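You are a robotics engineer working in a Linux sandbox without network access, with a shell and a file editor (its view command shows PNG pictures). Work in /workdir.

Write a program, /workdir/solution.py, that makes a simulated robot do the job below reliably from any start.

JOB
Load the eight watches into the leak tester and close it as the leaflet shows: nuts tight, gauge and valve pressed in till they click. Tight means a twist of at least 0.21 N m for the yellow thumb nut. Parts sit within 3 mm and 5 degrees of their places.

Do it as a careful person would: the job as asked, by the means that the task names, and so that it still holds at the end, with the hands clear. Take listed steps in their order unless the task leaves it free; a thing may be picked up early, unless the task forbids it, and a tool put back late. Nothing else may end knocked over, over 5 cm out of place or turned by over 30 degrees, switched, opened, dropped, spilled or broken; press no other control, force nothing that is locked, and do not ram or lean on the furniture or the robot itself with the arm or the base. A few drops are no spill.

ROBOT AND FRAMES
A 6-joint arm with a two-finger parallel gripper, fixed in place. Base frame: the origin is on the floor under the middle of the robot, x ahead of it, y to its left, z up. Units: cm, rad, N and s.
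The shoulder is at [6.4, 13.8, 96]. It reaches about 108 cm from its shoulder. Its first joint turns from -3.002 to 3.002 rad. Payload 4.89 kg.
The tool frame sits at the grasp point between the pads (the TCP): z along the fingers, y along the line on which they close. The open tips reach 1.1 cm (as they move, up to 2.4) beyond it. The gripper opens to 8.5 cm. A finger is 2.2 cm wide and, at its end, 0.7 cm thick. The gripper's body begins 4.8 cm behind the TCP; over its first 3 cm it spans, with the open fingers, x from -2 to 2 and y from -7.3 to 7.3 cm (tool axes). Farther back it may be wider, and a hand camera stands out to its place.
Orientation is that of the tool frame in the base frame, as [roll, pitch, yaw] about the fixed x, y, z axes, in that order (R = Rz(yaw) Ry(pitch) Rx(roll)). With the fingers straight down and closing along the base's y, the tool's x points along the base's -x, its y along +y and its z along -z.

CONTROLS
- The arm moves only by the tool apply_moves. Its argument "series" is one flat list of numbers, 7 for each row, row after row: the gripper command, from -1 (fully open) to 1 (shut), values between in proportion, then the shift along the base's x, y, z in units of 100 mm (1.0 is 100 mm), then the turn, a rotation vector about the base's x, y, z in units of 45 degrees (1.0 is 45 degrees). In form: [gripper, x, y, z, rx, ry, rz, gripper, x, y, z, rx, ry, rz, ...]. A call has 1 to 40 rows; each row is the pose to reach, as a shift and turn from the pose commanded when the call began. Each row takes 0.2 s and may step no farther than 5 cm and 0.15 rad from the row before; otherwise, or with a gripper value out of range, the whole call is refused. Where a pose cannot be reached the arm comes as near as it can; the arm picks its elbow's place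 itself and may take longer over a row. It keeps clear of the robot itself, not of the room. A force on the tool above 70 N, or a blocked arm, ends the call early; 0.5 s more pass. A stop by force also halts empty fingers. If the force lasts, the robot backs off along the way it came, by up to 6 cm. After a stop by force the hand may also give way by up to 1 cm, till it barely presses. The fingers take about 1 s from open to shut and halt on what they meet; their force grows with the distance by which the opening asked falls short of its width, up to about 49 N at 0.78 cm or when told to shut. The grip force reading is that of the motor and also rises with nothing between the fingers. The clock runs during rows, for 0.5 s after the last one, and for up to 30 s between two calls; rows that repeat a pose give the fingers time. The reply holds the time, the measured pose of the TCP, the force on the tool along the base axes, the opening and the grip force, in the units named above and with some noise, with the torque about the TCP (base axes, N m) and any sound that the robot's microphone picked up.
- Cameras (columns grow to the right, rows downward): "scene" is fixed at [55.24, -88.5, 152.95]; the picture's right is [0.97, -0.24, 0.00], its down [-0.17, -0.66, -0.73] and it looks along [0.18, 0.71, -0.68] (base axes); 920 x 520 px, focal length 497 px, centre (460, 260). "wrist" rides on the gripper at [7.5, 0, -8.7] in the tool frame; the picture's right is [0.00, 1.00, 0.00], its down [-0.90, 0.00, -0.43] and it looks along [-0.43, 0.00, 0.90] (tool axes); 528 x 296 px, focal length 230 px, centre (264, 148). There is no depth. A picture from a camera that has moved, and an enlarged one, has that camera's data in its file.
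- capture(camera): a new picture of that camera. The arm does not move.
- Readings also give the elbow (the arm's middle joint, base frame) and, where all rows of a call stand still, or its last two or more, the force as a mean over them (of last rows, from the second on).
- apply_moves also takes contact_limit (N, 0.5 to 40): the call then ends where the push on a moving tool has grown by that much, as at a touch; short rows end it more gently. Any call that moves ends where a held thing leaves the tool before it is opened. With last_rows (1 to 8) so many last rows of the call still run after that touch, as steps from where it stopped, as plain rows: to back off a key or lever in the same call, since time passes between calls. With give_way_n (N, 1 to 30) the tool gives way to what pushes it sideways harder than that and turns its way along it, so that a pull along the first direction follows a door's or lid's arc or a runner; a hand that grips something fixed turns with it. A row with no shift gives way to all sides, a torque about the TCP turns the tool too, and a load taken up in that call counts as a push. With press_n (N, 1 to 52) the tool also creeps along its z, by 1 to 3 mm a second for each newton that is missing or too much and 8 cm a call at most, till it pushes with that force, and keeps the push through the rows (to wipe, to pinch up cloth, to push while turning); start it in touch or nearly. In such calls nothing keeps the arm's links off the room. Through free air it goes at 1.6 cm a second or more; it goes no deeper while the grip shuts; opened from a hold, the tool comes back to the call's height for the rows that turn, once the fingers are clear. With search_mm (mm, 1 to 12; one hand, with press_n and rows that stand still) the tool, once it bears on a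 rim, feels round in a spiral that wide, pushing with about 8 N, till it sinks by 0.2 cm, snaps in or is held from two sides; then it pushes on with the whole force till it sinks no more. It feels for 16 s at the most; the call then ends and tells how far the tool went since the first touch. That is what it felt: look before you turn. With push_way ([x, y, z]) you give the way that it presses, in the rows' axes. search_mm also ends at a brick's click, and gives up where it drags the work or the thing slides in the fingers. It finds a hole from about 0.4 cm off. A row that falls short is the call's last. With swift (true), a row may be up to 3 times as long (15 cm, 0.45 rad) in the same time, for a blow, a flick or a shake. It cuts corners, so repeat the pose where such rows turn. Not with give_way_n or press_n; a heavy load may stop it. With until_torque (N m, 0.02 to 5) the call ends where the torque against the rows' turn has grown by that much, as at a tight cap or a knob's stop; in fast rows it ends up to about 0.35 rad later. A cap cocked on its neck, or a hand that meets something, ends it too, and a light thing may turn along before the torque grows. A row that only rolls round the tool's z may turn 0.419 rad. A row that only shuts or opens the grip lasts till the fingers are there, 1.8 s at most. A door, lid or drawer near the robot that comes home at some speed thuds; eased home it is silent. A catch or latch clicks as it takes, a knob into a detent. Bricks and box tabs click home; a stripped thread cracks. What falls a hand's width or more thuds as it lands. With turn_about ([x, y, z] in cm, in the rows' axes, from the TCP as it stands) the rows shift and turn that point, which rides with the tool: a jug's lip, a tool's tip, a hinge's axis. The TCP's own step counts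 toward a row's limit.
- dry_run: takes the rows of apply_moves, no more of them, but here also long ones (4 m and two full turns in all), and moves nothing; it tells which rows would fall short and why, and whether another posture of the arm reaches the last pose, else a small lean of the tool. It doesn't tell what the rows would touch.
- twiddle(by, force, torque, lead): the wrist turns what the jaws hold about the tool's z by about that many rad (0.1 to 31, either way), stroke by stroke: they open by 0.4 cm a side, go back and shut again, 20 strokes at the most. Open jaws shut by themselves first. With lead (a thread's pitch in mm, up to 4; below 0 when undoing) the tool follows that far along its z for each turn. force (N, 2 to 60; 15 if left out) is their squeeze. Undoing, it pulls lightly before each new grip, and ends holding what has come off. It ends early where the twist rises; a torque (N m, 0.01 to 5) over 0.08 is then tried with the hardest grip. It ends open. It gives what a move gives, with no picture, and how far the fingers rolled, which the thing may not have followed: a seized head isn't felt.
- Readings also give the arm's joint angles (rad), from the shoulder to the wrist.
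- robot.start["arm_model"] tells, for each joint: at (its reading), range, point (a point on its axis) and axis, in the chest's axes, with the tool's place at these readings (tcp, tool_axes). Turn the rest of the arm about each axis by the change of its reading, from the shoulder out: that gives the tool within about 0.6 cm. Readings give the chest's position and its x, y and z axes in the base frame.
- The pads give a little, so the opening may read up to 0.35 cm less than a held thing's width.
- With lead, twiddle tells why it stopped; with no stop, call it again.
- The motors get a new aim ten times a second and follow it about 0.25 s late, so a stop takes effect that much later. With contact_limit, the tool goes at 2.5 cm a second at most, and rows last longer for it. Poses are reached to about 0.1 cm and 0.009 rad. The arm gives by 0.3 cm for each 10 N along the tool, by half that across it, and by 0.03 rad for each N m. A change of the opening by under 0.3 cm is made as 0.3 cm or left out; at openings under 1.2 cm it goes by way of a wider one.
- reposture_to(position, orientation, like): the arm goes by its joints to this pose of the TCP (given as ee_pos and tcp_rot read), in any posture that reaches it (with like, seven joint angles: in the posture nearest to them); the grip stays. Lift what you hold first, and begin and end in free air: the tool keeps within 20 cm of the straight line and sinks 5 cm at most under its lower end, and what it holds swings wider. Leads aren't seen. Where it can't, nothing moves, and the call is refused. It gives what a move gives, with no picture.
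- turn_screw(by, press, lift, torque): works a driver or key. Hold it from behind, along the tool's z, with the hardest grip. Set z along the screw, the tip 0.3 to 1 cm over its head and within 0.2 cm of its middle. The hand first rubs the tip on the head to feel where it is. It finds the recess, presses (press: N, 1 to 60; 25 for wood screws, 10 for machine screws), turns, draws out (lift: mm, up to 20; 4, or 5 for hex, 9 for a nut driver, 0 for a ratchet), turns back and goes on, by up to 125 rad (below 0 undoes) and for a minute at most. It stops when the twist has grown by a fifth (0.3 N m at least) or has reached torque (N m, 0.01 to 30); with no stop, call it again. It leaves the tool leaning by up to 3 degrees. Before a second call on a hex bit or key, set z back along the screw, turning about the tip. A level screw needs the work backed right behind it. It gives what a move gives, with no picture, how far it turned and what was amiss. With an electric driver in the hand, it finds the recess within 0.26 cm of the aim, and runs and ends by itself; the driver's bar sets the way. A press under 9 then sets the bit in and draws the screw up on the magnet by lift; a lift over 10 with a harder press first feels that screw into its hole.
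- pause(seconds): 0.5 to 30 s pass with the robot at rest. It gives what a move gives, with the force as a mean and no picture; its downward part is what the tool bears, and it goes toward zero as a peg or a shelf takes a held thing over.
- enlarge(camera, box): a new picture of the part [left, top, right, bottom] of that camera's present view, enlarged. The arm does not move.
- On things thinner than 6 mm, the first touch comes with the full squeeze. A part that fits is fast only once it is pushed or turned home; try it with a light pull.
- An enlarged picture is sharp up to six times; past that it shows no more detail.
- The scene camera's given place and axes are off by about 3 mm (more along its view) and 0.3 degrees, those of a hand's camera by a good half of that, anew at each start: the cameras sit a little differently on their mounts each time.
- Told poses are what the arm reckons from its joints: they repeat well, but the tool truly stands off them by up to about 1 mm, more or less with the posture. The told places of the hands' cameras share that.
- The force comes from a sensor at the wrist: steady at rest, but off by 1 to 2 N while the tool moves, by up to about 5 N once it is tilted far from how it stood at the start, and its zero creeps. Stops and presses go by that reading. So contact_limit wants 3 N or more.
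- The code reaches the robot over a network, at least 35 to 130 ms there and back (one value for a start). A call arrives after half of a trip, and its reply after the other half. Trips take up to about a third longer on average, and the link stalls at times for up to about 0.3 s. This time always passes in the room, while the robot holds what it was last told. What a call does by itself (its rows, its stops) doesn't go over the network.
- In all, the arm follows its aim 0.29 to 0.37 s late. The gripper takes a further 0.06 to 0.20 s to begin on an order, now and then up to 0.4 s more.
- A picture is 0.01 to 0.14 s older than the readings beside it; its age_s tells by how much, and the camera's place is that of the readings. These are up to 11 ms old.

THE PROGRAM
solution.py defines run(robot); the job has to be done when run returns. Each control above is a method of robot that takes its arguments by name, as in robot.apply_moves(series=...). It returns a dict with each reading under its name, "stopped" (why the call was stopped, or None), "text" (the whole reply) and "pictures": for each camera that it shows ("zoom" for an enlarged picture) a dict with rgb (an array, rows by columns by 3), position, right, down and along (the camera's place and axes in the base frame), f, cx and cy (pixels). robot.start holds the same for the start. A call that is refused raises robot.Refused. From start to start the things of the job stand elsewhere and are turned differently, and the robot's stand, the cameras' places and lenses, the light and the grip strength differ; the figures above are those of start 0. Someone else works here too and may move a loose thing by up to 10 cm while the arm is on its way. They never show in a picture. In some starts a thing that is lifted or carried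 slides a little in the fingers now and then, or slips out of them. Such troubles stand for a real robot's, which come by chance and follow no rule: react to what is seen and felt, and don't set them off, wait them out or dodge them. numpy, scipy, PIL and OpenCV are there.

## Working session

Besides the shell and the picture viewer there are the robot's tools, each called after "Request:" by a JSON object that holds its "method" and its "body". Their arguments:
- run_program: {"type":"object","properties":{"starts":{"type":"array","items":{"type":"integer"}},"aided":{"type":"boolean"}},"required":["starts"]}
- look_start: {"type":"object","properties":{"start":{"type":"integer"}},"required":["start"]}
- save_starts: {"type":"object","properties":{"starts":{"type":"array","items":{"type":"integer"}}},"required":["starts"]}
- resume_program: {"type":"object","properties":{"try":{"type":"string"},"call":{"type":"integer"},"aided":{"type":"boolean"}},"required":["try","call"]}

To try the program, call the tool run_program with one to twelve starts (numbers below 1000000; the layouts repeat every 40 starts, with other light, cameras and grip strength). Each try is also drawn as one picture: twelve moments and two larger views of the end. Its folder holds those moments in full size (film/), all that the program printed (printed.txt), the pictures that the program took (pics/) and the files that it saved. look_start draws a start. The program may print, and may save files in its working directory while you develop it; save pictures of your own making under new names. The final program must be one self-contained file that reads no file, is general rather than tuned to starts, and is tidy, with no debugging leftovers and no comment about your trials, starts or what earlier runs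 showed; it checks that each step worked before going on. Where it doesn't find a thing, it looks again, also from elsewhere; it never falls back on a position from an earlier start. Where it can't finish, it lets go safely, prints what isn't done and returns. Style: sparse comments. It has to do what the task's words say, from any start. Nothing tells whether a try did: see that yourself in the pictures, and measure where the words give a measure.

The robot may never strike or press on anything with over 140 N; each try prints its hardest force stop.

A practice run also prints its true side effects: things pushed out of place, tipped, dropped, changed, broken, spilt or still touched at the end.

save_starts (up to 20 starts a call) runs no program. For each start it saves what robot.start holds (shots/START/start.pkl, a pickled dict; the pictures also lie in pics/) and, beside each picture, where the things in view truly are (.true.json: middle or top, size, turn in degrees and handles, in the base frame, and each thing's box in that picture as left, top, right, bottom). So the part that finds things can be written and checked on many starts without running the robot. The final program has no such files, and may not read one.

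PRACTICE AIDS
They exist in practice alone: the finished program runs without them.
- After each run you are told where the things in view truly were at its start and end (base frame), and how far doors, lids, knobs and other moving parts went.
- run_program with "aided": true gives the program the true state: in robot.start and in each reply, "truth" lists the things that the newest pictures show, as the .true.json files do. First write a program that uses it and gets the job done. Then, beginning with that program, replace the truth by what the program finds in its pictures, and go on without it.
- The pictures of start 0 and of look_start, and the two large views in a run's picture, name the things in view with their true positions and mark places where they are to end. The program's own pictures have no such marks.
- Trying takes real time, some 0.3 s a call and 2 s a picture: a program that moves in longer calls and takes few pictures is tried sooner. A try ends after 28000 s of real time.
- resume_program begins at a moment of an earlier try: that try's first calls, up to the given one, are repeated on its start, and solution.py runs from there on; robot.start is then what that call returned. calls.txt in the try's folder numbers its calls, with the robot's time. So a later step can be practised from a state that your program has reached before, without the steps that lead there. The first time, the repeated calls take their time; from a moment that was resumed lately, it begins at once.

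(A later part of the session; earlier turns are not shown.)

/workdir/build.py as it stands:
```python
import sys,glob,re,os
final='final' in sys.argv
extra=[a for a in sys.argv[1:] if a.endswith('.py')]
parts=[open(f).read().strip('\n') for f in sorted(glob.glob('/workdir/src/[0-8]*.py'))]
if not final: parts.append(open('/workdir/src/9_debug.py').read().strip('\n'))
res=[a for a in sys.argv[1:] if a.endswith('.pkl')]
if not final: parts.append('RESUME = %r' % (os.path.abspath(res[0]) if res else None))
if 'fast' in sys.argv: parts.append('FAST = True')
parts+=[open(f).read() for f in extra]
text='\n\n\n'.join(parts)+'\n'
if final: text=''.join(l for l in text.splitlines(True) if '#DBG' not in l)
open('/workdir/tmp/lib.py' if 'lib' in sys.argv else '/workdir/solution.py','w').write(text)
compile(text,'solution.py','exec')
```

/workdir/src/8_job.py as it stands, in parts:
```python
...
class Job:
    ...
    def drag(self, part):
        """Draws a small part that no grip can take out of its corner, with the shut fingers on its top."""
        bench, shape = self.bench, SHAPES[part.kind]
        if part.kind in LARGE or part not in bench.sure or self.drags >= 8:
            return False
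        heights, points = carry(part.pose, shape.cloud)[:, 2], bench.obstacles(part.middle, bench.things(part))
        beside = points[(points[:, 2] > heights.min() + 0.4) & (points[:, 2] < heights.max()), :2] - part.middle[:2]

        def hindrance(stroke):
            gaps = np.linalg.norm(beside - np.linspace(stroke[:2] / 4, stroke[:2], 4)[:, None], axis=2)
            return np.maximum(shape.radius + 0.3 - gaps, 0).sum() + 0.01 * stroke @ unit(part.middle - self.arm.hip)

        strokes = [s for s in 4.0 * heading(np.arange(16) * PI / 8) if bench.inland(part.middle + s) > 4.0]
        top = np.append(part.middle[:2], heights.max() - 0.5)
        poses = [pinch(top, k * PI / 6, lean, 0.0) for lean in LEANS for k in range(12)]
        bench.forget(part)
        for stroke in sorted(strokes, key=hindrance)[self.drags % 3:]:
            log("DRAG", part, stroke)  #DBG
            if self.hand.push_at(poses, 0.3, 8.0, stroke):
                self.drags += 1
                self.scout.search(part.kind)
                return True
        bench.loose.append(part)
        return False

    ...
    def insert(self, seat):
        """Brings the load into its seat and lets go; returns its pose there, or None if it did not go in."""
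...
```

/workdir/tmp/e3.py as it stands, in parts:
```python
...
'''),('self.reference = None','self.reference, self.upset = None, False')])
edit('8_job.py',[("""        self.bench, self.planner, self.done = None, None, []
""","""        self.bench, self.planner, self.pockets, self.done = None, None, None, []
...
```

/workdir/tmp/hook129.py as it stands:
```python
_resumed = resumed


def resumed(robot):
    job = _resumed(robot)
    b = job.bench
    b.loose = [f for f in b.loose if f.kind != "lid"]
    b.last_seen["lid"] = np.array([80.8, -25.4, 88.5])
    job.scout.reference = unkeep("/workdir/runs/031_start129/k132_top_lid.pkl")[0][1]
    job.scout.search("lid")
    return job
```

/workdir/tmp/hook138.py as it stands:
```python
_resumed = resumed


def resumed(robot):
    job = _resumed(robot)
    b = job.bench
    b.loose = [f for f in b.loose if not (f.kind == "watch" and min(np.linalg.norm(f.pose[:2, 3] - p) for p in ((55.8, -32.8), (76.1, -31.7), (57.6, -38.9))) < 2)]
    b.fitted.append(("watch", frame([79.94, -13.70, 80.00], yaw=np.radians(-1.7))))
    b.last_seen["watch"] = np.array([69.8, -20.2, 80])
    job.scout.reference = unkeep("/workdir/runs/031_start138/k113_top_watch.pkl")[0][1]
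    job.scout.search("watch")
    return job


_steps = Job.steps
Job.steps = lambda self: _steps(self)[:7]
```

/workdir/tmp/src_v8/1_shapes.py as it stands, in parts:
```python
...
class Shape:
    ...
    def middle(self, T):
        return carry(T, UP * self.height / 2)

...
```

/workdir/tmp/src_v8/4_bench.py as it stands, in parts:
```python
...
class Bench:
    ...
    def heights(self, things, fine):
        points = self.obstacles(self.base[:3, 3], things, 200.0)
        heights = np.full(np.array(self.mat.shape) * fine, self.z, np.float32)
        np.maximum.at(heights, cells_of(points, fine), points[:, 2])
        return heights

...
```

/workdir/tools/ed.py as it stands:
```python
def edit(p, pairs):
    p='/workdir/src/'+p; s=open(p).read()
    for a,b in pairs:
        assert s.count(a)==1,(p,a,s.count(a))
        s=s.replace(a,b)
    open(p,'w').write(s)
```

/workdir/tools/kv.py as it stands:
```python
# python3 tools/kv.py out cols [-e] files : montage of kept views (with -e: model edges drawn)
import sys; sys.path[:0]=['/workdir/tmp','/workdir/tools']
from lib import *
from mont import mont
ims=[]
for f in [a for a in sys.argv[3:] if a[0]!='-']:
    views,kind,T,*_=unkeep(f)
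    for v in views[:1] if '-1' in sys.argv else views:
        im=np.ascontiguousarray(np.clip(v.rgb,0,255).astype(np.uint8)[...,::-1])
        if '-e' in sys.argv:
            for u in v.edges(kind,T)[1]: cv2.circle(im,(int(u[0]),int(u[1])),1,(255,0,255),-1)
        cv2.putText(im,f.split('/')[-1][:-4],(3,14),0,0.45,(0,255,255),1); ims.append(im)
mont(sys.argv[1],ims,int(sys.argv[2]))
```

```bash
cd /workdir && cat src/5_plan.py
```

```text
# Width between the pads, height of the fingertips over the foot, distance from the axis, number of headings.
HOLDS = {"ring": (0.94, 0.08, 7.28, 24), "barrel": (0.61, 5.3, 7.145, 24), "disc": (2.4, 0.85, 0, 4),
         "watch": (3.9, 0.2, 0, 2), "spacer": (2.4, 0.25, 0, 12), "lid": (3.0, 1.5, 0, 12),
         "nut": (2.9, 0.55, 0, 14), "gauge": (4.4, 2.0, 0, 12), "valve": (2.0, 2.2, 0, 12)}
LEANS = (0.0, 0.15, 0.3, 0.45, 0.6, 0.75, 0.9)
# The tilts at which a part may be set down, best first. From the small ones it tips upright.
RESTS = {"watch": (0.0, 0.5, 1.1, PI / 2, PI), "nut": (0.0, 0.35, PI / 2, PI), "spacer": (0.0, 0.7, PI / 2),
         "valve": (LYING["valve"][0][0], PI), "gauge": (LYING["gauge"][0][0], 0.0, PI / 2, PI)}


class Grip:
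    """A way to hold a part: the tool's pose in the part's frame, the part's width, and a cost."""

    def __init__(self, tool, width, cost):
        self.tool, self.width, self.cost = tool, width, cost

    def before(self, part, distance):
        """A tool pose on the way in to a part; a barrel on its side is entered through its open end."""
        pick = part.pose @ self.tool
        endwise = part.kind == "barrel" and tilt_of(part.pose) > 0.7
        return pick @ frame(-UP * 1.4 * distance) if endwise else above(pick, distance)

    def like(self, other):
        _, across, along = (self.tool[:3, :3] * other.tool[:3, :3]).sum(0)
        return abs(across) > 0.93 and along > 0.96 and np.linalg.norm((self.tool - other.tool)[:3, 3]) < 0.6


def pinch(spot, yaw, lean, width):
    """The tool with the lowest corner of its pads at the height of a spot and the pads over it."""
    R = pointing(yaw, lean)
    tip = spot + heading(yaw) * 1.1 * np.cos(lean) * np.clip(lean / 0.8, -1, 1) + UP * 1.1 * abs(np.sin(lean))
    return frame(tip - R[:, 2] * tip_reach(width), R)


def upright_across(axis):
    return unit(UP - axis * axis[2])


def above(pick, height):
    """A pose on the way down to a pick, along which the fingers pass the part."""
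    return shifted(pick, upright_across(pick[:3, 1]) * height)


def lying_grips(kind, pose, final):
    found, stem = [], bearing(-pose[:3, 2])
    spots = ((3.1, 2.0), (1.45, 1.6), (3.9, 2.0), (-0.2, 0.9)) if kind == "valve" else ((2.8, 4.4), (3.2, 4.4))
    for rank, (along, width) in enumerate(spots[:1] if final else spots):
        middle = carry(pose, UP * along)
        for lean in np.arange(-0.6, 0.9, 0.1):
            rest = abs(tilt_of(pose) - lean)
            depth = 0.5 + 0.11 * along if kind == "valve" else 0.9 + 0.6 * abs(np.sin(lean)) - 0.3 * rank
            for side in (1, -1) if rest < 0.87 or not final else ():
                tool = pinch(middle - UP * depth, stem + (side < 0) * PI, side * lean, width)
                cost = 0.5 * abs(lean) + (1.2 * rest if final else 0.3 * rank) + 0.1 * (side * lean > 0)
                found.append(Grip(inverse(pose) @ tool, width, cost))
    if kind == "valve" and not final:
        for yaw, aside, lean in product((stem + PI / 2, stem - PI / 2), (0.0, 0.8, -0.8), (0.0, 0.4, -0.4)):
            tool = pinch(carry(pose, UP * 1.9) + heading(yaw) * aside - UP * 0.7, yaw, lean, 3.8)
            found.append(Grip(inverse(pose) @ tool, 3.8, 1.2 + 0.3 * abs(aside) + abs(lean)))
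    return found


def standing_grips(kind, final):
    width, low, radius, count = HOLDS[kind]
    if not final and kind in ("watch", "disc"):
        count *= 2
    if not final and kind in ("watch", "spacer", "nut"):
        low = 0.15
    leans = LEANS if not final else LEANS[:5] if kind in ("lid", "gauge", "valve") else LEANS[:1]
    lifts = (0.0, {"ring": 0.15, "watch": 0.27}[kind]) if kind in ("ring", "watch") else (0.0,)
    found, both_ways = [], {side * lean for lean in leans for side in (1, -1)}
    for lean, k, offset, lift in product(both_ways, range(count), {radius, -radius}, lifts):
        yaw, across = k * 2 * PI / count, 3.3 if kind == "watch" and count == 4 and k % 2 else width
        tool = pinch(heading(yaw + PI / 2) * offset + UP * (low + lift), yaw, lean, across)
        found.append(Grip(tool, across, 2 * abs(lean) + 0.1 * (lean < 0) + 0.2 * (across != width) + 1.5 * (lift > 0)))
    return found


def tumbled_grips(kind, pose):
    shape, R, found = SHAPES[kind], pose[:3, :3], []
    pinches = [(R[:, 2], shape.height / 2, shape.height, 1.0)]
    if kind == "watch":
        pinches += [(R[:, 1], 0.55, 3.9, 0.0), (R[:, 0], 0.55, 3.3, 0.5)]
    else:
        level = unit(np.cross(UP + [1e-6, 0, 0], R[:, 2]))
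        pinches += [(turned(R[:, 2] * a) @ level, WAISTS[kind], HOLDS[kind][0], 0.0) for a in np.arange(9) * PI / 9]
    for axis, height, width, cost in (p for p in pinches if abs(p[0][2]) < 0.7):
        middle, up = carry(pose, UP * height), upright_across(axis)
        local = inverse(pose) @ frame(middle, np.column_stack([np.cross(axis, up), axis, up]))
        deepest = min(((middle - carry(pose, shape.cloud)) @ up).max() - 0.15, 0.9)
        asides = (0.0, 0.5, -0.5, 1.0, -1.0) if kind == "watch" else (0.0, 0.4, -0.4)
        depths = np.arange(deepest, -0.2, -0.28)
        for yaw, lean, depth, aside in product((0.0, PI), np.arange(-1.0, 0.9, 0.2), depths, asides):
            more = 0.5 * abs(lean) + 2 * abs(axis[2]) + 3 * (deepest - depth) + 1.2 * abs(aside)
            found.append(Grip(local @ pinch([aside, 0, -depth], yaw, lean, width), width, 0.8 + cost + more))
    return found


def grips(kind, pose, final):
    """The ways to take a part, cheapest first; by the final ones it can be fitted."""
    tilt, found = tilt_of(pose), []
    if kind in LYING and 0.4 < tilt < 1.75:
        found += lying_grips(kind, pose, final)
    elif tilt < 0.75 or kind in LARGE:
        found += standing_grips(kind, final)
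    if kind in SMALL and not final:
        found += tumbled_grips(kind, pose)
    return sorted(found, key=lambda grip: grip.cost)


def rest_turn(kind, grip, tilt):
    """How a held part is turned to be set down with a tilt, and how awkward that is for the hand."""
    a = np.arange(4) * PI / 2 if kind == "watch" else bearing(grip.tool[:3, 1]) + np.arange(24) * PI / 12
    up = (heading(a) * np.sin(tilt) + UP * np.cos(tilt)) @ grip.tool[:3, :3]
    lean = np.arctan2(-up[:, 0], -up[:, 2])
    foot = ((SHAPES[kind].hull - grip.tool[:3, 3]) @ grip.tool[:3, :3] @ up.T).min(0)
    tips = (hand_corners(grip.width)[[0, 4]] @ up.T).min((0, 1))
    possible = (lean > -1.1) & (lean < 0.92) & (abs(up[:, 1]) < 0.4) & (foot - tips < 0.25)
    cost = np.where(possible, 0.3 * abs(lean) + 3 * abs(up[:, 1]), np.inf)
    return turned(heading(a[cost.argmin()] - PI / 2) * tilt), cost.min()


def laid(kind, R, spot):
    shape = SHAPES[kind]
    return frame(spot - R[:, 2] * [1, 1, 0] * shape.height / 2 - UP * (shape.cloud @ R[2]).min(), R)


def distance_to_hand(T, width, points):
    local, boxes = (points - T[:3, 3]) @ T[:3, :3], hand_boxes(width)
    x, y, z = local.T
    local = local[(abs(y) < 9.0) & (abs(x) < np.where(z < -6.7, 11.0, 3.5)) & (z < 4.0), None]
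    outside = np.maximum(np.maximum(boxes[:, 0] - local, local - boxes[:, 1]), 0)
    return np.sqrt((outside ** 2).sum(2).min(initial=2.25))


@lru_cache(maxsize=None)
def hand_corners(width):
    return np.array([box_corners(box) for box in hand_boxes(width)])


def room(T, width, gap, points, floor):
    """The clearance of the hand coming down to a pose with a gap on either side of a part."""
    lowest = np.minimum(*(carry(T, hand_corners(w))[..., 2].min(1) for w in (width, width + 2 * gap)))
    tips, rest = lowest[[0, 1, 4, 5]].min(), np.delete(lowest, [0, 1, 4, 5]).min()
    if tips < floor + 0.02:
        return 0.0
    points = points[points[:, 2] > min(tips, rest - 1.0) - 0.02]
    clear, wide = rest - floor - 0.5, width + 2 * gap
    for height, opening in ((0, wide), (0, width), (1.2, wide), (2.5, wide), (6, wide)):
        if clear > 0:
            clear = min(clear, distance_to_hand(above(T, height), opening, points))
    return clear


class Plan:
    def __init__(self, part, grip, gap, goal, cost, final):
        self.part, self.grip, self.gap, self.goal, self.cost, self.final = part, grip, gap, goal, cost, final


class Planner:
    def __init__(self, arm, bench):
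        self.arm, self.bench = arm, bench

    def arm_clear(self, T):
        under = self.arm.underside(T)
        if under[:, 2].min() > self.bench.z + 14:
            return True
        return (under[:, 2] > self.bench.relief()[cells_of(under, 2)] + 1.0).all()

    def pick_cost(self, pose, grip, points, barred=()):
        """The cost of a pick and the gap to leave at each finger."""
        T = pose @ grip.tool
        reached = tilt_of(T) > 2.0 and self.arm.reaches(T, 1.0) and self.arm.reaches(above(T, 4.0), 0.6)
        if reached and not any(map(grip.like, barred)):
            for gap in (0.8, 0.45, 0.25):
                clear = room(T, grip.width, gap, points, self.bench.z)
                if clear > min(0.3, 0.6 * gap) and self.arm_clear(T):
                    return 0.3 / clear + (0.8 - gap) + self.roll_cost(T), gap
        return np.inf, 0.0

    def roll_cost(self, T):
        roll = abs(self.arm.roll(T))
        return 0.04 * roll + max(0.0, roll - 2.7)

    def best_goal(self, kind, grip, goals, others=()):
        best = np.inf, None
        for goal in goals:
            T = (shifted(goal, UP * (BOSS_TOP - PLATE_TOP)) if kind == "ring" else goal) @ grip.tool
            cost = self.roll_cost(T) + 0.2 * max(0.0, 3.0 - self.arm.spare(T))
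            if cost + 0.2 < best[0] and self.arm.reaches(T, -3.0 if kind == "nut" else 1.0):
                points = self.bench.obstacles(goal[:3, 3], others)
                points = points[np.linalg.norm(points[:, :2] - goal[:2, 3], axis=1) > 0.8]
                clear = room(shifted(T, UP * 0.3 * (kind == "watch")), grip.width, 0.3, points, self.bench.z)
                if clear > 0.25 and cost + 0.3 / clear < best[0] and self.arm_clear(T):
                    best = cost + 0.3 / clear, goal
        return best

    def direct(self, part, goals, pose=None):
        pose, barred, best = (part.pose, part.barred, None) if pose is None else (pose, (), None)
        points = self.bench.obstacles(pose[:3, 3], self.bench.things(part))
        for grip in grips(part.kind, pose, True):
            if best and grip.cost + 0.4 >= best.cost:
                break
            cost, gap = self.pick_cost(pose, grip, points, barred)
            if cost + grip.cost + 0.2 < (best.cost if best else np.inf):
                more, goal = self.best_goal(part.kind, grip, goals, self.bench.things(part))
                if cost + grip.cost + more < (best.cost if best else np.inf):
                    best = Plan(part, grip, gap, goal, cost + grip.cost + more, True)
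        return best

    def free_poses(self, part, grip, tilt):
        R, cost = rest_turn(part.kind, grip, tilt)
        facing = bearing((part.pose @ grip.tool)[:3, 1]) - bearing(R @ grip.tool[:3, 1])
        for spot in self.bench.free_spots(part, self.arm.hip)[:40] if np.isfinite(cost) else []:
            for turn in np.array([0, 1, -1, 2, -2, 3, -3, 4, -4, 5, -5, 6]) * PI / 6:
                pose = laid(part.kind, turned(UP * (facing + turn)) @ R, spot)
                if self.clear_for(Fit(part.kind, pose), grip, part):
                    yield pose

    def clear_for(self, part, grip, but=None):
        T = part.pose @ grip.tool
        if not (self.arm.reaches(T, 3.0) and self.arm_clear(T)):
            return False
        points = self.bench.obstacles(part.middle, self.bench.things(but), 35.0)
        free = np.linalg.norm((points - part.middle)[:, :2], axis=1) > SHAPES[part.kind].radius + 1.0
        return free.all() and room(T, grip.width, 0.8, points, self.bench.z - 0.3) > 0.8

    def leaned(self, goal, grip):
        """A goal at the edge of the arm's reach, tipped just enough for the hand to get there."""
        axis = heading(bearing(goal[:3, 3] - self.arm.hip) - PI / 2)
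        for lean in np.arange(0.0, 0.15, 0.005):
            T = about(goal[:3, 3], axis * lean) @ goal
            if self.arm.spare(shifted(T, UP * 1.5) @ grip.tool) > 0.4:
                break
        return T

    def picks(self, part, pose, tilt):
        """Cost, gap and grip of the picks from a pose after which a part can be set down with a tilt."""
        points = self.bench.obstacles(pose[:3, 3], self.bench.things(part), 35.0)
        choices = [(grip.cost + rest_turn(part.kind, grip, tilt)[1], grip) for grip in grips(part.kind, pose, False)]
        for cost, grip in sorted((c for c in choices if np.isfinite(c[0])), key=lambda c: c[0]):
            more, gap = self.pick_cost(pose, grip, points, part.barred if pose is part.pose else ())
            if np.isfinite(more):
                yield cost + more, gap, grip

    def indirect(self, part, goals):
        """A plan that lays a part down where it can be taken afresh, and nearer to upright if it has tumbled."""
        rests = RESTS.get(part.kind, (0.0,))
        for rank, tilt in enumerate(rests):
            if rank and tilt > tilt_of(part.pose) + 0.8:
                break
            for cost, gap, grip in sorted(islice(self.picks(part, part.pose, tilt), 30), key=lambda c: c[0])[:5]:
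                for pose in islice(self.free_poses(part, grip, tilt), 12 if rank else 30):
                    onward = (any(self.picks(part, pose, better)) for better in rests[:rank])
                    if not goals or self.direct(part, goals, pose) or any(onward):
                        return Plan(part, grip, gap, pose, cost, False)
        return None
```

```bash
cd /workdir && grep -n -m2 -A9 "^DRAG" runs/032_start138/log.txt | cut -c1-330; grep -n "^DRAG" -A5 runs/032_start138/log.txt | sed -n 15,21p | cut -c1-330; ls runs/032_start138; python3 build.py lib; python3 tools/kv.py tmp/a.png 3 runs/032_start138/k002_inspect_watch.pkl
```

```text
18:DRAG watch[69.35 -20.01 75.87 y137.9 t7.4] s0.95 c0.95 n256 [-2.82842712  2.82842712  0.        ]
19-  move 3 {} [ 76.3  -17.52 105.97] [76.3, -17.52, 105.98] [0.7, 0.2, 0.5] 0.0 None 
20-  move 17 {} [ 69.15 -20.06  82.05] [69.15, -20.06, 82.03] [1.0, 0.3, 1.1] 0.0 None 
21-  move 7 {'contact_limit': 10.0} [ 69.15 -20.06  79.25] [69.14, -20.09, 79.41] [-0.3, 0.8, 5.1] 0.0 None 
22-  move 2 {} [ 69.14 -20.09  82.05] [69.16, -20.07, 82.05] [0.6, 0.3, -0.2] 0.0 None 
23-  move 4 {} [ 69.14 -20.09  89.85] [69.14, -20.1, 89.87] [0.5, 0.4, -0.4] 0.0 None 
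24-  move 3 {} [ 69.14 -20.09  89.85] [69.14, -20.11, 89.86] [0.5, 0.5, 0.4] 5.0 None 
25-SEARCH watch 1
26-  move 15 {} [ 76.31 -17.51 105.96] [76.3, -17.51, 105.95] [0.9, 0.0, 0.3] 5.0 None 
27-changes [[69.5, -19.9, 77.0]]
--
36:DRAG watch[69.37 -20.02 75.86 y137.9 t8.0] s0.90 c0.93 n255 [-3.69551813  1.53073373  0.        ]
37-  move 3 {} [ 69.38 -26.78  97.79] [69.4, -26.78, 97.8] [1.4, 0.6, -0.1] 0.0 None 
38-  move 19 {} [ 69.16 -20.07  82.05] [69.18, -20.08, 82.05] [0.5, 1.0, 0.4] 0.0 None 
39-  move 7 {'contact_limit': 10.0} [ 69.16 -20.07  79.25] [69.18, -20.07, 79.41] [-0.5, 0.5, 5.0] 0.0 None 
40-  move 2 {} [ 69.18 -20.07  82.05] [69.18, -20.08, 82.03] [1.3, 0.5, 0.0] 0.0 None 
41-  move 4 {} [ 69.18 -20.07  89.85] [69.18, -20.07, 89.85] [0.1, 0.0, -0.1] 0.0 None 
42-  move 3 {} [ 69.18 -20.07  89.85] [69.19, -20.07, 89.85] [0.1, -0.1, -0.1] 5.0 None 
43-SEARCH watch 1
44-  move 15 {} [ 76.31 -17.51 105.96] [76.28, -17.51, 105.89] [0.9, 0.8, -0.1] 5.0 None 
45-changes [[69.6, -20.0, 77.0]]
54:DRAG watch[69.35 -20.03 75.88 y137.4 t7.9] s0.90 c0.97 n256 [-7.34788079e-16 -4.00000000e+00  0.00000000e+00]
55-  move 3 {} [ 69.42 -26.87  97.75] [69.48, -26.83, 97.73] [1.1, 0.9, -0.3] 0.0 None 
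56-  move 19 {} [ 69.14 -20.08  82.08] [69.13, -20.11, 82.06] [0.1, 0.7, 0.4] 0.0 None 
57-  move 7 {'contact_limit': 10.0} [ 69.14 -20.08  79.28] [69.13, -20.12, 79.42] [0.1, 0.9, 4.3] 0.0 None 
58-  move 2 {} [ 69.13 -20.12  82.08] [69.11, -20.13, 82.05] [0.2, 0.5, 0.1] 0.0 None 
59-  move 4 {} [ 69.13 -20.12  89.85] [69.09, -20.14, 89.87] [0.9, 0.6, 0.4] 0.0 None 
--
c355.pkl
calls.txt
film
film.png
k001_top_watch.pkl
k002_inspect_watch.pkl
k003_top_watch.pkl
k004_inspect_watch.pkl
k005_top_watch.pkl
k006_inspect_watch.pkl
k007_top_watch.pkl
k008_inspect_watch.pkl
k009_top_watch.pkl
k010_inspect_watch.pkl
k011_top_watch.pkl
k012_inspect_watch.pkl
k013_top_watch.pkl
k014_inspect_watch.pkl
k015_top_watch.pkl
k016_inspect_watch.pkl
k017_top_watch.pkl
k018_inspect_watch.pkl
log.txt
pics
printed.txt
solution.py
```

View /workdir/tmp/a.png

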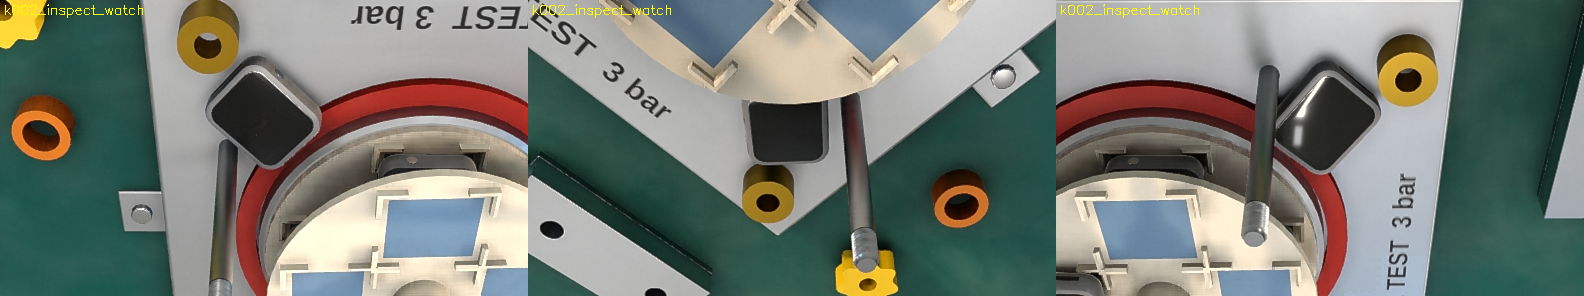

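```bash
cd /workdir && python3 - <<'EOF'
import sys
sys.path.insert(0,'tools')
from ed import edit
edit('8_job.py',[
('top = np.append(part.middle[:2], heights.max() - 0.5)','top = np.append(part.middle[:2], heights.max() - 0.9)'),
])
EOF
python3 build.py tmp/hook138.py fast runs/031_start138/c342.pkl
```

```text
(no output)
```

Request:
{"method": "resume_program", "body": {"try": "031_start138", "call": 453}}

```text
start 138: the program ran to its end; ended at 1351 s after 218 calls; force stops 0; side effects: none; picture: runs/033_start138/film.png
truly, at the start (base frame, cm): red sealing ring middle [83.1, 30.0, 75.5], turned -29.0 degrees; clear pressure barrel middle [86.7, 7.1, 77.5], turned -95.0 degrees; blue pressure lid middle [83.2, -47.1, 75.7], turned 3.0 degrees; carousel disc middle [62.7, 27.1, 74.8], turned -90.0 degrees; orange spacer middle [60.5, -8.3, 74.6], turned 68.0 degrees; sealed grey watch middle [55.9, -33.3, 74.5], turned 148.0 degrees; sealed grey watch middle [78.9, -70.7, 74.5], turned 128.0 degrees; sealed grey watch middle [58.9, -58.0, 74.5], turned -86.0 degrees; sealed grey watch middle [57.2, -50.5, 74.5], turned -98.0 degrees; carousel disc middle [58.9, 11.1, 74.8], turned -166.0 degrees; orange spacer middle [71.1, -29.3, 74.6], turned -173.0 degrees; sealed grey watch middle [83.9, -30.3, 74.5], turned 159.0 degrees; sealed grey watch middle [76.1, -31.6, 74.5], turned 10.0 degrees; sealed grey watch middle [68.4, -44.0, 74.5], turned -71.0 degrees; sealed grey watch middle [67.5, -53.2, 74.5], turned -82.0 degrees; yellow thumb nut middle [55.6, -69.1, 74.9], turned -38.0 degrees
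truly, at the end (base frame, cm): red sealing ring middle [76.0, -13.5, 75.8], turned -73.0 degrees; clear pressure barrel middle [86.7, 7.1, 77.5], turned -95.0 degrees; blue pressure lid middle [83.2, -47.1, 75.7], turned 3.0 degrees; carousel disc middle [76.0, -13.5, 80.4], turned -87.0 degrees; sealed grey watch middle [72.2, -13.7, 80.5], turned -177.0 degrees; sealed grey watch middle [75.8, -9.6, 80.5], turned 93.0 degrees; sealed grey watch middle [76.2, -17.3, 80.5], turned -88.0 degrees; carousel disc middle [76.0, -13.5, 77.6], turned 180.0 degrees; orange spacer middle [75.9, -13.6, 81.8], turned 141.0 degrees; sealed grey watch middle [79.9, -13.3, 80.5], turned 4.0 degrees; sealed grey watch middle [76.0, -17.4, 77.7], turned -90.0 degrees; yellow thumb nut middle [55.6, -69.1, 74.9], turned -38.0 degrees; yellow thumb nut middle [65.4, -29.4, 74.9], turned -162.0 degrees; yellow thumb nut middle [76.8, -60.3, 74.9], turned 166.0 degrees; pressure gauge middle [63.4, -37.1, 75.8], turned 23.0 degrees; red relief valve middle [52.3, -50.2, 74.9], turned -169.0 degrees
```

```bash
cd /workdir && grep -v "^  move" runs/033_start138/log.txt | cut -c1-210 | head -70; grep -n -m1 -A9 "^DRAG" runs/033_start138/log.txt | cut -c1-250
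```

```text
SEARCH watch 1
changes [[69.6, -19.9, 77.0]]
INSPECT [ 69.4 -20.1  76.3] 5 watch[69.35 -20.01 75.87 y138.0 t7.2] s0.94 c0.96 n256 TRUTH []

===== upper watches call 355 time 938.4 cpu 9
disc now True disc[75.95 -13.50 79.60 y1.8 t0.1] s0.99 c1.00 n176 [-0.09 0.09 0.01 y3.4 t0.0]
forget watch[69.35 -20.01 75.87 y138.0 t7.2] s0.94 c0.96 n256
DRAG watch[69.35 -20.01 75.87 y138.0 t7.2] s0.94 c0.96 n256 [-2.82842712  2.82842712  0.        ]
SEARCH watch 1
changes [[67.4, -18.0, 77.0]]
INSPECT [ 67.3 -18.1  76.5] 3 watch[67.04 -17.98 75.60 y131.2 t0.6] s0.94 c0.98 n289 TRUTH []

plan watch[67.04 -17.98 75.60 y131.2 t0.6] s0.94 c0.98 n289 RELAY tool [66.69 -18.25 78.33 y-138.6 t154.5] cost 1.95 0.8 goal [58.00 -8.00 73.98 y131.2 t0.0]
close watch[67.06 -17.90 75.57 y131.1 t0.5] s1.00 c1.00 n100 was [67.04 -17.98 75.60 y131.2 t0.6]
closed 3.28 17.4
gripped watch[67.11 -17.85 75.60 y131.1 t0.3] s0.84 c1.00 n90 free [0.00 -0.07 -0.03 y-0.7 t0.3] in tool [-0.04 -0.00 0.01 y0.2 t0.3]
in hand watch[57.97 -8.07 87.26 y131.2 t0.4] s0.91 c1.00 n91 same 0.93 of 0.84 change [-0.00 0.10 0.05 y0.8 t0.3] 
lowered [-0.02 0.03 0.02 y-0.1 t0.1] [1.2, 1.1, 1.6]
disc now True disc[75.95 -13.50 79.61 y1.7 t0.1] s0.99 c1.00 n169 [-0.01 0.00 0.01 y-0.0 t0.0]
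placed watch[79.84 -13.67 80.15 y-1.9 t13.7] s0.69 c0.94 n100 [-0.02 -0.29 0.15 y-3.6 t13.7]
INSPECT [ 79.9 -13.4  80.6] 1 watch[79.85 -13.81 80.14 y-1.9 t5.8] s0.93 c0.96 n300 TRUTH []
disc now False disc[75.95 -13.54 79.61 y1.8 t0.1] s0.99 c1.00 n176 [-0.00 -0.03 0.01 y0.0 t0.0]

plan watch[79.85 -13.81 80.14 y-1.9 t5.8] s0.93 c0.96 n300 RELAY tool [80.29 -13.55 82.79 y175.3 t153.4] cost 1.90 0.8 goal [70.00 6.00 73.98 y-1.9 t0.0]
close watch[79.86 -13.77 80.12 y-1.8 t5.3] s0.96 c1.00 n100 was [79.85 -13.81 80.14 y-1.9 t5.8]
closed 3.88 17.9
gripped watch[79.85 -13.79 80.10 y-2.1 t6.9] s0.92 c1.00 n84 free [-0.00 -0.00 0.00 y-0.0 t0.1] in tool [-0.18 0.00 -0.05 y-0.3 t4.2]
in hand watch[70.05 6.02 87.30 y-1.9 t2.9] s0.99 c1.00 n84 same 0.96 of 0.92 change [0.04 0.01 -0.02 y-0.1 t3.0] 
lowered [0.01 -0.02 0.04 y0.2 t0.1] [0.2, 0.3, 0.7]
disc now True disc[75.93 -13.49 79.61 y1.6 t0.1] s1.00 c1.00 n192 [-0.03 0.01 0.01 y-0.1 t0.0]

plan watch[70.00 6.00 73.98 y-1.9 t0.0] s0.00 c0.00 n0 final tool [70.00 6.00 76.45 y178.1 t180.0] cost 0.42 0.8 goal [79.85 -13.38 80.00 y1.8 t0.1]
close watch[70.02 5.97 74.00 y-2.5 t0.1] s1.00 c1.00 n100 was [70.06 5.97 73.97 y-4.7 t0.0]
closed 3.88 18.0
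gripped watch[70.05 5.99 74.00 y-3.0 t0.1] s0.99 c1.00 n84 free [0.00 -0.00 -0.00 y-0.1 t0.2] in tool [-0.01 -0.00 -0.01 y0.3 t0.0]
crown 2.1 side -1
in hand watch[79.84 -13.39 82.19 y1.6 t0.2] s0.95 c1.00 n84 same 0.95 of 0.99 change [0.00 0.00 -0.00 y0.1 t0.1] 
lowered [0.07 -0.06 0.03 y0.1 t0.3] [1.0, -0.3, 1.5]
placed watch[79.83 -13.46 79.93 y1.7 t3.0] s0.93 c1.00 n100 [-0.03 -0.08 -0.07 y-0.1 t3.0]
disc now False disc[75.94 -13.50 79.61 y1.1 t0.1] s0.99 c1.00 n169 [-0.01 0.00 0.01 y-0.6 t0.1]

plan watch[58.03 -8.00 73.98 y131.4 t0.1] s0.00 c0.00 n0 final tool [58.03 -8.00 76.45 y131.4 t179.9] cost 0.43 0.8 goal [72.06 -13.62 80.00 y-178.2 t0.1]
close watch[57.95 -8.14 73.99 y130.9 t0.0] s0.99 c1.00 n100 was [57.97 -8.16 73.97 y131.4 t0.1]
closed 3.88 17.8
gripped watch[57.93 -8.16 74.00 y130.5 t0.1] s0.98 c1.00 n86 free [0.00 0.00 0.00 y-0.1 t0.1] in tool [0.06 0.01 -0.01 y0.3 t0.4]
crown 139.9 side 1
in hand watch[72.05 -13.64 82.17 y-178.5 t0.2] s0.99 c1.00 n86 same 0.99 of 0.98 change [0.00 0.00 0.00 y-0.1 t0.1] 
lowered [-0.10 0.02 0.02 y-0.1 t0.2] [0.4, -0.1, 1.1]
placed watch[72.15 -13.57 80.07 y179.7 t2.1] s0.93 c1.00 n100 [-0.09 -0.05 0.06 y-2.1 t2.1]
disc now False disc[76.02 -13.51 79.61 y0.3 t0.1] s0.99 c1.00 n146 [0.07 -0.01 0.01 y-1.4 t0.0]

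plan watch[78.86 -70.79 73.97 y128.2 t0.0] s0.89 c1.00 n81 RELAY tool [78.49 -70.31 76.62 y128.2 t145.6] cost 1.48 0.8 goal [66.00 -60.00 73.98 y128.2 t0.0]
close watch[78.93 -70.71 74.01 y127.9 t0.1] s1.00 c1.00 n100 was [78.98 -70.75 73.97 y128.1 t0.1]
closed 3.88 17.8
gripped watch[78.95 -70.76 74.03 y127.8 t0.2] s0.79 c0.61 n94 free [0.01 0.00 0.00 y0.0 t0.1] in tool [-0.04 -0.00 0.02 y0.2 t0.1]
in hand watch[66.01 -60.03 87.24 y128.2 t0.3] s0.77 c1.00 n93 same 0.77 of 0.79 change [-0.02 0.00 -0.01 y-0.1 t0.1] 
lowered [-0.03 0.01 0.07 y0.1 t0.2] [-0.5, 0.3, 1.9]
disc now True disc[76.03 -13.52 79.62 y0.3 t0.1] s1.00 c1.00 n144 [0.01 -0.01 0.01 y-0.0 t0.0]

plan watch[66.00 -60.00 73.98 y128.2 t0.0] s0.00 c0.00 n0 final tool [66.00 -60.00 76.45 y128.2 t180.0] cost 0.58 0.8 goal [76.00 -9.61 80.00 y90.3 t0.1]
close watch[66.01 -59.96 74.00 y128.2 t0.1] s1.00 c1.00 n100 was [66.01 -59.95 73.97 y128.5 t0.0]
closed 3.88 18.2
gripped watch[66.02 -60.00 74.00 y128.3 t0.1] s1.00 c1.00 n86 free [-0.00 0.00 0.00 y-0.0 t0.1] in tool [0.02 -0.00 -0.03 y-0.2 t0.1]
crown 137.2 side 1
in hand watch[76.01 -9.63 82.20 y90.3 t0.2] s0.93 c1.00 n86 same 0.92 of 1.00 change [0.00 -0.00 -0.00 y-0.1 t0.1] 
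lowered [-0.05 -0.02 -0.00 y0.2 t0.1] [0.6, -0.1, 1.5]
placed watch[76.04 -9.69 79.96 y89.7 t0.4] s0.97 c0.89 n100 [-0.08 -0.04 -0.05 y-0.7 t0.3]
disc now False disc[76.05 -13.62 79.62 y-0.2 t0.1] s0.98 c1.00 n123 [0.03 -0.11 0.01 y-0.5 t0.0]

plan watch[57.27 -50.58 73.98 y82.0 t0.0] s0.69 c1.00 n100 RELAY tool [57.27 -50.58 76.46 y172.0 t180.0] cost 0.43 0.8 goal [60.00 -58.00 73.98 y82.0 t0.0]
18:DRAG watch[69.35 -20.01 75.87 y138.0 t7.2] s0.94 c0.96 n256 [-2.82842712  2.82842712  0.        ]
19-  move 3 {} [ 76.31 -17.53 105.96] [76.3, -17.57, 105.98] [0.5, 0.4, 0.0] 0.0 None 
20-  move 18 {} [ 69.16 -20.06  81.64] [69.19, -20.07, 81.66] [0.5, 1.0, 0.8] 0.0 None 
21-  move 8 {'contact_limit': 10.0} [ 69.16 -20.06  78.84] [69.17, -20.08, 79.44] [0.7, 1.1, 1.8] 0.0 stopped in row 8: the force on the tool changed by as much as was aske 
22-  move 25 {'press_n': 8.0, 'push_way': [0.0, 0.0, -1.0]} [ 66.33 -17.23  79.44] [66.4, -17.35, 79.21] [1.2, -1.6, 7.5] 0.0 None 
23-  move 6 {'press_n': 2.0, 'push_way': [0.0, 0.0, -1.0]} [ 66.4  -17.35  79.21] [66.35, -17.27, 79.21] [0.8, -0.1, 0.6] 0.0 None 
24-  move 2 {} [ 66.35 -17.27  81.64] [66.36, -17.25, 81.6] [0.8, 0.4, 0.2] 0.0 None 
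25-  move 5 {} [ 66.35 -17.27  89.85] [66.29, -17.23, 89.83] [0.8, 0.2, 0.3] 0.0 None 
26-  move 3 {} [ 66.33 -17.26  89.84] [66.29, -17.23, 89.83] [0.8, -0.1, 0.3] 5.0 None 
27-SEARCH watch 1
```

```bash
cd /workdir && python3 build.py tmp/hook129.py fast runs/031_start129/c493.pkl
```

```text
(no output)
```

Request:
{"method": "resume_program", "body": {"try": "031_start129", "call": 531}}

```text
start 129: the program ran to its end; ended at 2714 s after 707 calls; force stops 0; side effects: none; picture: runs/034_start129/film.png
truly, at the start (base frame, cm): red sealing ring middle [86.9, 23.3, 75.5], turned 17.0 degrees; clear pressure barrel middle [85.5, 4.2, 77.5], turned 87.0 degrees; blue pressure lid middle [86.0, -40.1, 75.7], turned 166.0 degrees; carousel disc middle [66.7, 22.4, 74.8], turned -36.0 degrees; orange spacer middle [67.1, -11.8, 74.6], turned -64.0 degrees; sealed grey watch middle [65.5, -33.8, 74.5], turned -107.0 degrees; sealed grey watch middle [62.5, -40.8, 74.5], turned -132.0 degrees; sealed grey watch middle [79.7, -56.1, 74.5], turned -105.0 degrees; sealed grey watch middle [87.3, -57.9, 74.5], turned -177.0 degrees; carousel disc middle [68.3, 2.0, 74.8], turned -91.0 degrees; orange spacer middle [60.6, -14.0, 74.6], turned 36.0 degrees; sealed grey watch middle [67.4, -20.7, 74.5], turned 1.0 degrees; sealed grey watch middle [69.7, -44.0, 74.5], turned -73.0 degrees; sealed grey watch middle [64.6, -72.8, 74.5], turned -121.0 degrees; sealed grey watch middle [69.6, -59.8, 74.5], turned -73.0 degrees; yellow thumb nut middle [61.5, -58.5, 74.9], turned 91.0 degrees
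truly, at the end (base frame, cm): clear pressure barrel middle [80.9, -18.5, 79.6], turned 75.0 degrees; blue pressure lid middle [70.6, 5.4, 75.7], turned 117.0 degrees; carousel disc middle [81.0, -18.4, 80.4], turned 0.0 degrees; orange spacer middle [81.0, -18.4, 81.8], turned -98.0 degrees; sealed grey watch middle [85.0, -18.4, 80.5], turned 1.0 degrees; sealed grey watch middle [81.1, -22.3, 80.5], turned -90.0 degrees; yellow thumb nut middle [61.5, -58.5, 74.9], turned 91.0 degrees; yellow thumb nut middle [85.2, -66.9, 74.9], turned -106.0 degrees; yellow thumb nut middle [70.7, -53.5, 74.9], turned 98.0 degrees; pressure gauge middle [61.2, -46.1, 75.8], turned -163.0 degrees; red relief valve middle [57.0, -23.1, 74.9], turned -125.0 degrees; seal rest middle [86.9, 23.3, 74.6], turned 17.0 degrees
Stopped: no watch could be found or reached. Not done: lid, nuts, valve, gauge.
```

```bash
cd /workdir; grep -v "^  move" runs/034_start129/log.txt | cut -c1-210 | head -50; ls runs/034_start129 | head -40
```

```text
SEARCH lid 1
changes [[81.1, -18.5, 77.0], [76.9, -14.7, 77.0], [85.2, -14.4, 77.0], [82.9, -19.5, 77.0], [70.5, -27.0, 77.0]]
INSPECT [ 80.8 -25.4  83.3] 2 lid[81.16 -24.81 87.93 y-4.0 t72.7] s0.16 c0.43 n304 TRUTH []
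INSPECT [ 81.  -18.3  84.5] 2 lid[82.58 -20.48 89.72 y41.2 t73.3] s0.20 c0.21 n318 TRUTH []
INSPECT [ 77.5 -15.   82. ] 2 lid[79.60 -16.46 83.74 y78.3 t78.5] s0.21 c1.00 n362 TRUTH []
INSPECT [ 84.7 -14.8  82. ] 2 lid[85.59 -18.93 86.34 y22.8 t75.1] s0.19 c0.07 n306 TRUTH []
INSPECT [ 79.6 -30.1  77.7] 3 lid[78.91 -28.58 80.25 y100.1 t61.7] s0.75 c1.00 n621 TRUTH []

===== lid call 543 time 1151.6 cpu 183
disc now True disc[81.09 -18.67 79.61 y-0.0 t0.0] s0.94 c1.00 n64 [0.02 0.02 -0.00 y0.0 t0.0]

plan lid[78.91 -28.58 80.25 y100.1 t61.7] s0.75 c1.00 n621 RELAY tool [79.51 -32.00 82.42 y137.5 t132.9] cost 0.89 0.8 goal [72.00 6.00 74.01 y87.0 t0.0]
close lid[78.87 -28.50 80.22 y100.1 t61.8] s0.81 c1.00 n250 was [78.91 -28.58 80.25 y100.1 t61.7]
closed 3.0 49.0
gripped lid[78.89 -28.53 80.31 y100.5 t62.0] s0.86 c1.00 n193 free [-0.00 -0.00 0.00 y-0.0 t0.1] in tool [-0.03 0.01 -0.08 y-0.1 t0.2]
in hand lid[72.04 5.96 87.33 y86.5 t0.5] s0.86 c1.00 n193 same 0.76 of 0.86 change [-0.01 -0.01 0.01 y-0.3 t0.6] SLID
lowered [0.02 -0.03 0.04 y0.0 t0.1] [-0.9, -0.1, -3.4]
disc now True disc[81.10 -18.65 79.61 y-7.1 t0.1] s0.78 c1.00 n93 [0.03 0.04 -0.01 y-7.1 t0.0]
placed watch[84.96 -18.72 79.95 y-0.2 t0.5] s0.94 c1.00 n100 [-0.06 0.41 -0.06 y6.9 t0.5]
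INSPECT [ 85.  -19.1  80.6] 1 watch[84.99 -18.72 80.01 y-0.2 t0.4] s0.81 c0.98 n293 TRUTH []
placed watch[77.21 -18.65 80.13 y-179.3 t12.7] s0.64 c0.89 n100 [-0.04 0.49 0.12 y7.9 t12.7]
INSPECT [ 77.2 -18.2  80.6] 1 watch[77.22 -18.79 80.03 y-0.1 t0.7] s0.85 c1.00 n300 TRUTH []
placed watch[80.91 -22.56 80.01 y-89.2 t1.6] s0.71 c0.94 n100 [0.01 0.30 -0.00 y7.9 t1.6]
INSPECT [ 80.6 -22.5  80.6] 1 watch[81.16 -22.61 80.02 y90.3 t0.5] s0.83 c0.93 n293 TRUTH []
placed watch[81.35 -14.83 79.98 y91.0 t2.7] s0.67 c0.94 n100 [-0.08 0.22 -0.02 y8.1 t2.7]
INSPECT [ 81.6 -14.8  80.6] 1 watch[81.15 -14.85 80.02 y90.2 t0.2] s0.80 c0.97 n300 TRUTH []
disc now False disc[81.12 -18.65 79.60 y-3.4 t0.0] s0.86 c1.00 n77 [0.02 0.00 -0.00 y3.8 t0.0]

plan watch[81.15 -14.85 80.02 y90.2 t0.2] s0.80 c0.97 n300 final tool [81.15 -14.84 82.76 y90.2 t179.8] cost 2.46 0.8 goal [81.58 -14.78 80.01 y82.9 t0.1]
close watch[81.09 -14.87 79.98 y90.2 t0.1] s0.90 c0.89 n100 was [81.15 -14.85 80.02 y90.2 t0.2]
closed 3.88 18.2
gripped watch[81.08 -14.89 79.99 y90.1 t0.1] s0.92 c1.00 n84 free [-0.00 -0.00 0.00 y0.0 t0.1] in tool [-0.04 0.02 0.02 y-0.0 t0.2]
crown 12.1 side 1
SLIPPED watch [81.12 -14.93 84.67 y-83.1 t0.1] 1364.5 3.56 0.1 
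SEARCH watch 1
changes []
INSPECT [78.8 23.  74.7] 1 watch[80.11 24.53 75.60 y103.2 t81.4] s0.30 c0.76 n196 TRUTH []
changes []
INSPECT [95.1 23.4 74.9] 1 watch[93.47 24.27 75.33 y16.7 t173.2] s0.31 c1.00 n144 TRUTH []
changes [[80.9, -12.0, 77.0], [88.1, -18.0, 77.0], [82.5, -25.7, 77.0], [87.6, -21.6, 77.0]]
INSPECT [ 80.9 -12.5  80.7] 3 watch[81.12 -14.08 83.86 y116.3 t89.8] s0.37 c0.97 n196 TRUTH []
INSPECT [ 87.2 -17.9  82. ] 2 watch[87.63 -18.22 85.54 y88.9 t115.0] s0.40 c0.74 n144 TRUTH []
INSPECT [ 82.3 -24.6  82. ] 2 watch[81.19 -23.29 80.80 y-179.6 t12.5] s0.36 c0.87 n270 TRUTH []
INSPECT [106.3 -37.3  74.9] 2 watch[106.73 -36.30 75.96 y2.9 t117.7] s0.42 c1.00 n144 TRUTH []
INSPECT [101.9  44.2  74.9] 1 watch[0.00 0.00 0.00 y0.0 t0.0] s0.00 c0.00 n0 TRUTH []
INSPECT [94.  27.5 74.9] 1 watch[92.40 27.03 76.56 y-80.7 t119.9] s0.50 c1.00 n144 TRUTH []
disc now True disc[81.10 -18.71 79.60 y-1.5 t0.1] s0.87 c1.00 n92 [0.01 -0.06 -0.00 y5.7 t0.0]

plan watch[77.22 -18.79 80.03 y-0.1 t0.7] s0.85 c1.00 n300 final tool [77.23 -18.76 82.77 y-0.1 t179.3] cost 2.25 0.8 goal [77.20 -18.60 80.00 y178.5 t0.1]
close watch[77.16 -18.76 80.00 y0.1 t0.6] s0.91 c1.00 n100 was [77.22 -18.79 80.03 y-0.1 t0.7]
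c543.pkl
calls.txt
film
film.png
k001_top_lid.pkl
k002_inspect_lid.pkl
k003_inspect_lid.pkl
k004_inspect_lid.pkl
k005_inspect_lid.pkl
k006_scout_base.pkl
k007_inspect_lid.pkl
k008_wide_lid.pkl
k009_close_lid.pkl
k010_grip_lid.pkl
k011_hand_lid.pkl
k012_placed_watch.pkl
k013_inspect_watch.pkl
k014_placed_watch.pkl
k015_inspect_watch.pkl
k016_placed_watch.pkl
k017_inspect_watch.pkl
k018_placed_watch.pkl
k019_inspect_watch.pkl
k020_wide_watch.pkl
k021_close_watch.pkl
k022_grip_watch.pkl
k023_top_watch.pkl
k024_scout_base.pkl
k025_scout_base.pkl
k026_scout_base.pkl
k027_scout_base.pkl
k028_scout_base.pkl
k029_scout_base.pkl
k030_scout_base.pkl
k031_scout_base.pkl
k032_scout_base.pkl
k033_scout_base.pkl
k034_scout_base.pkl
k035_inspect_watch.pkl
k036_scout_base.pkl
```

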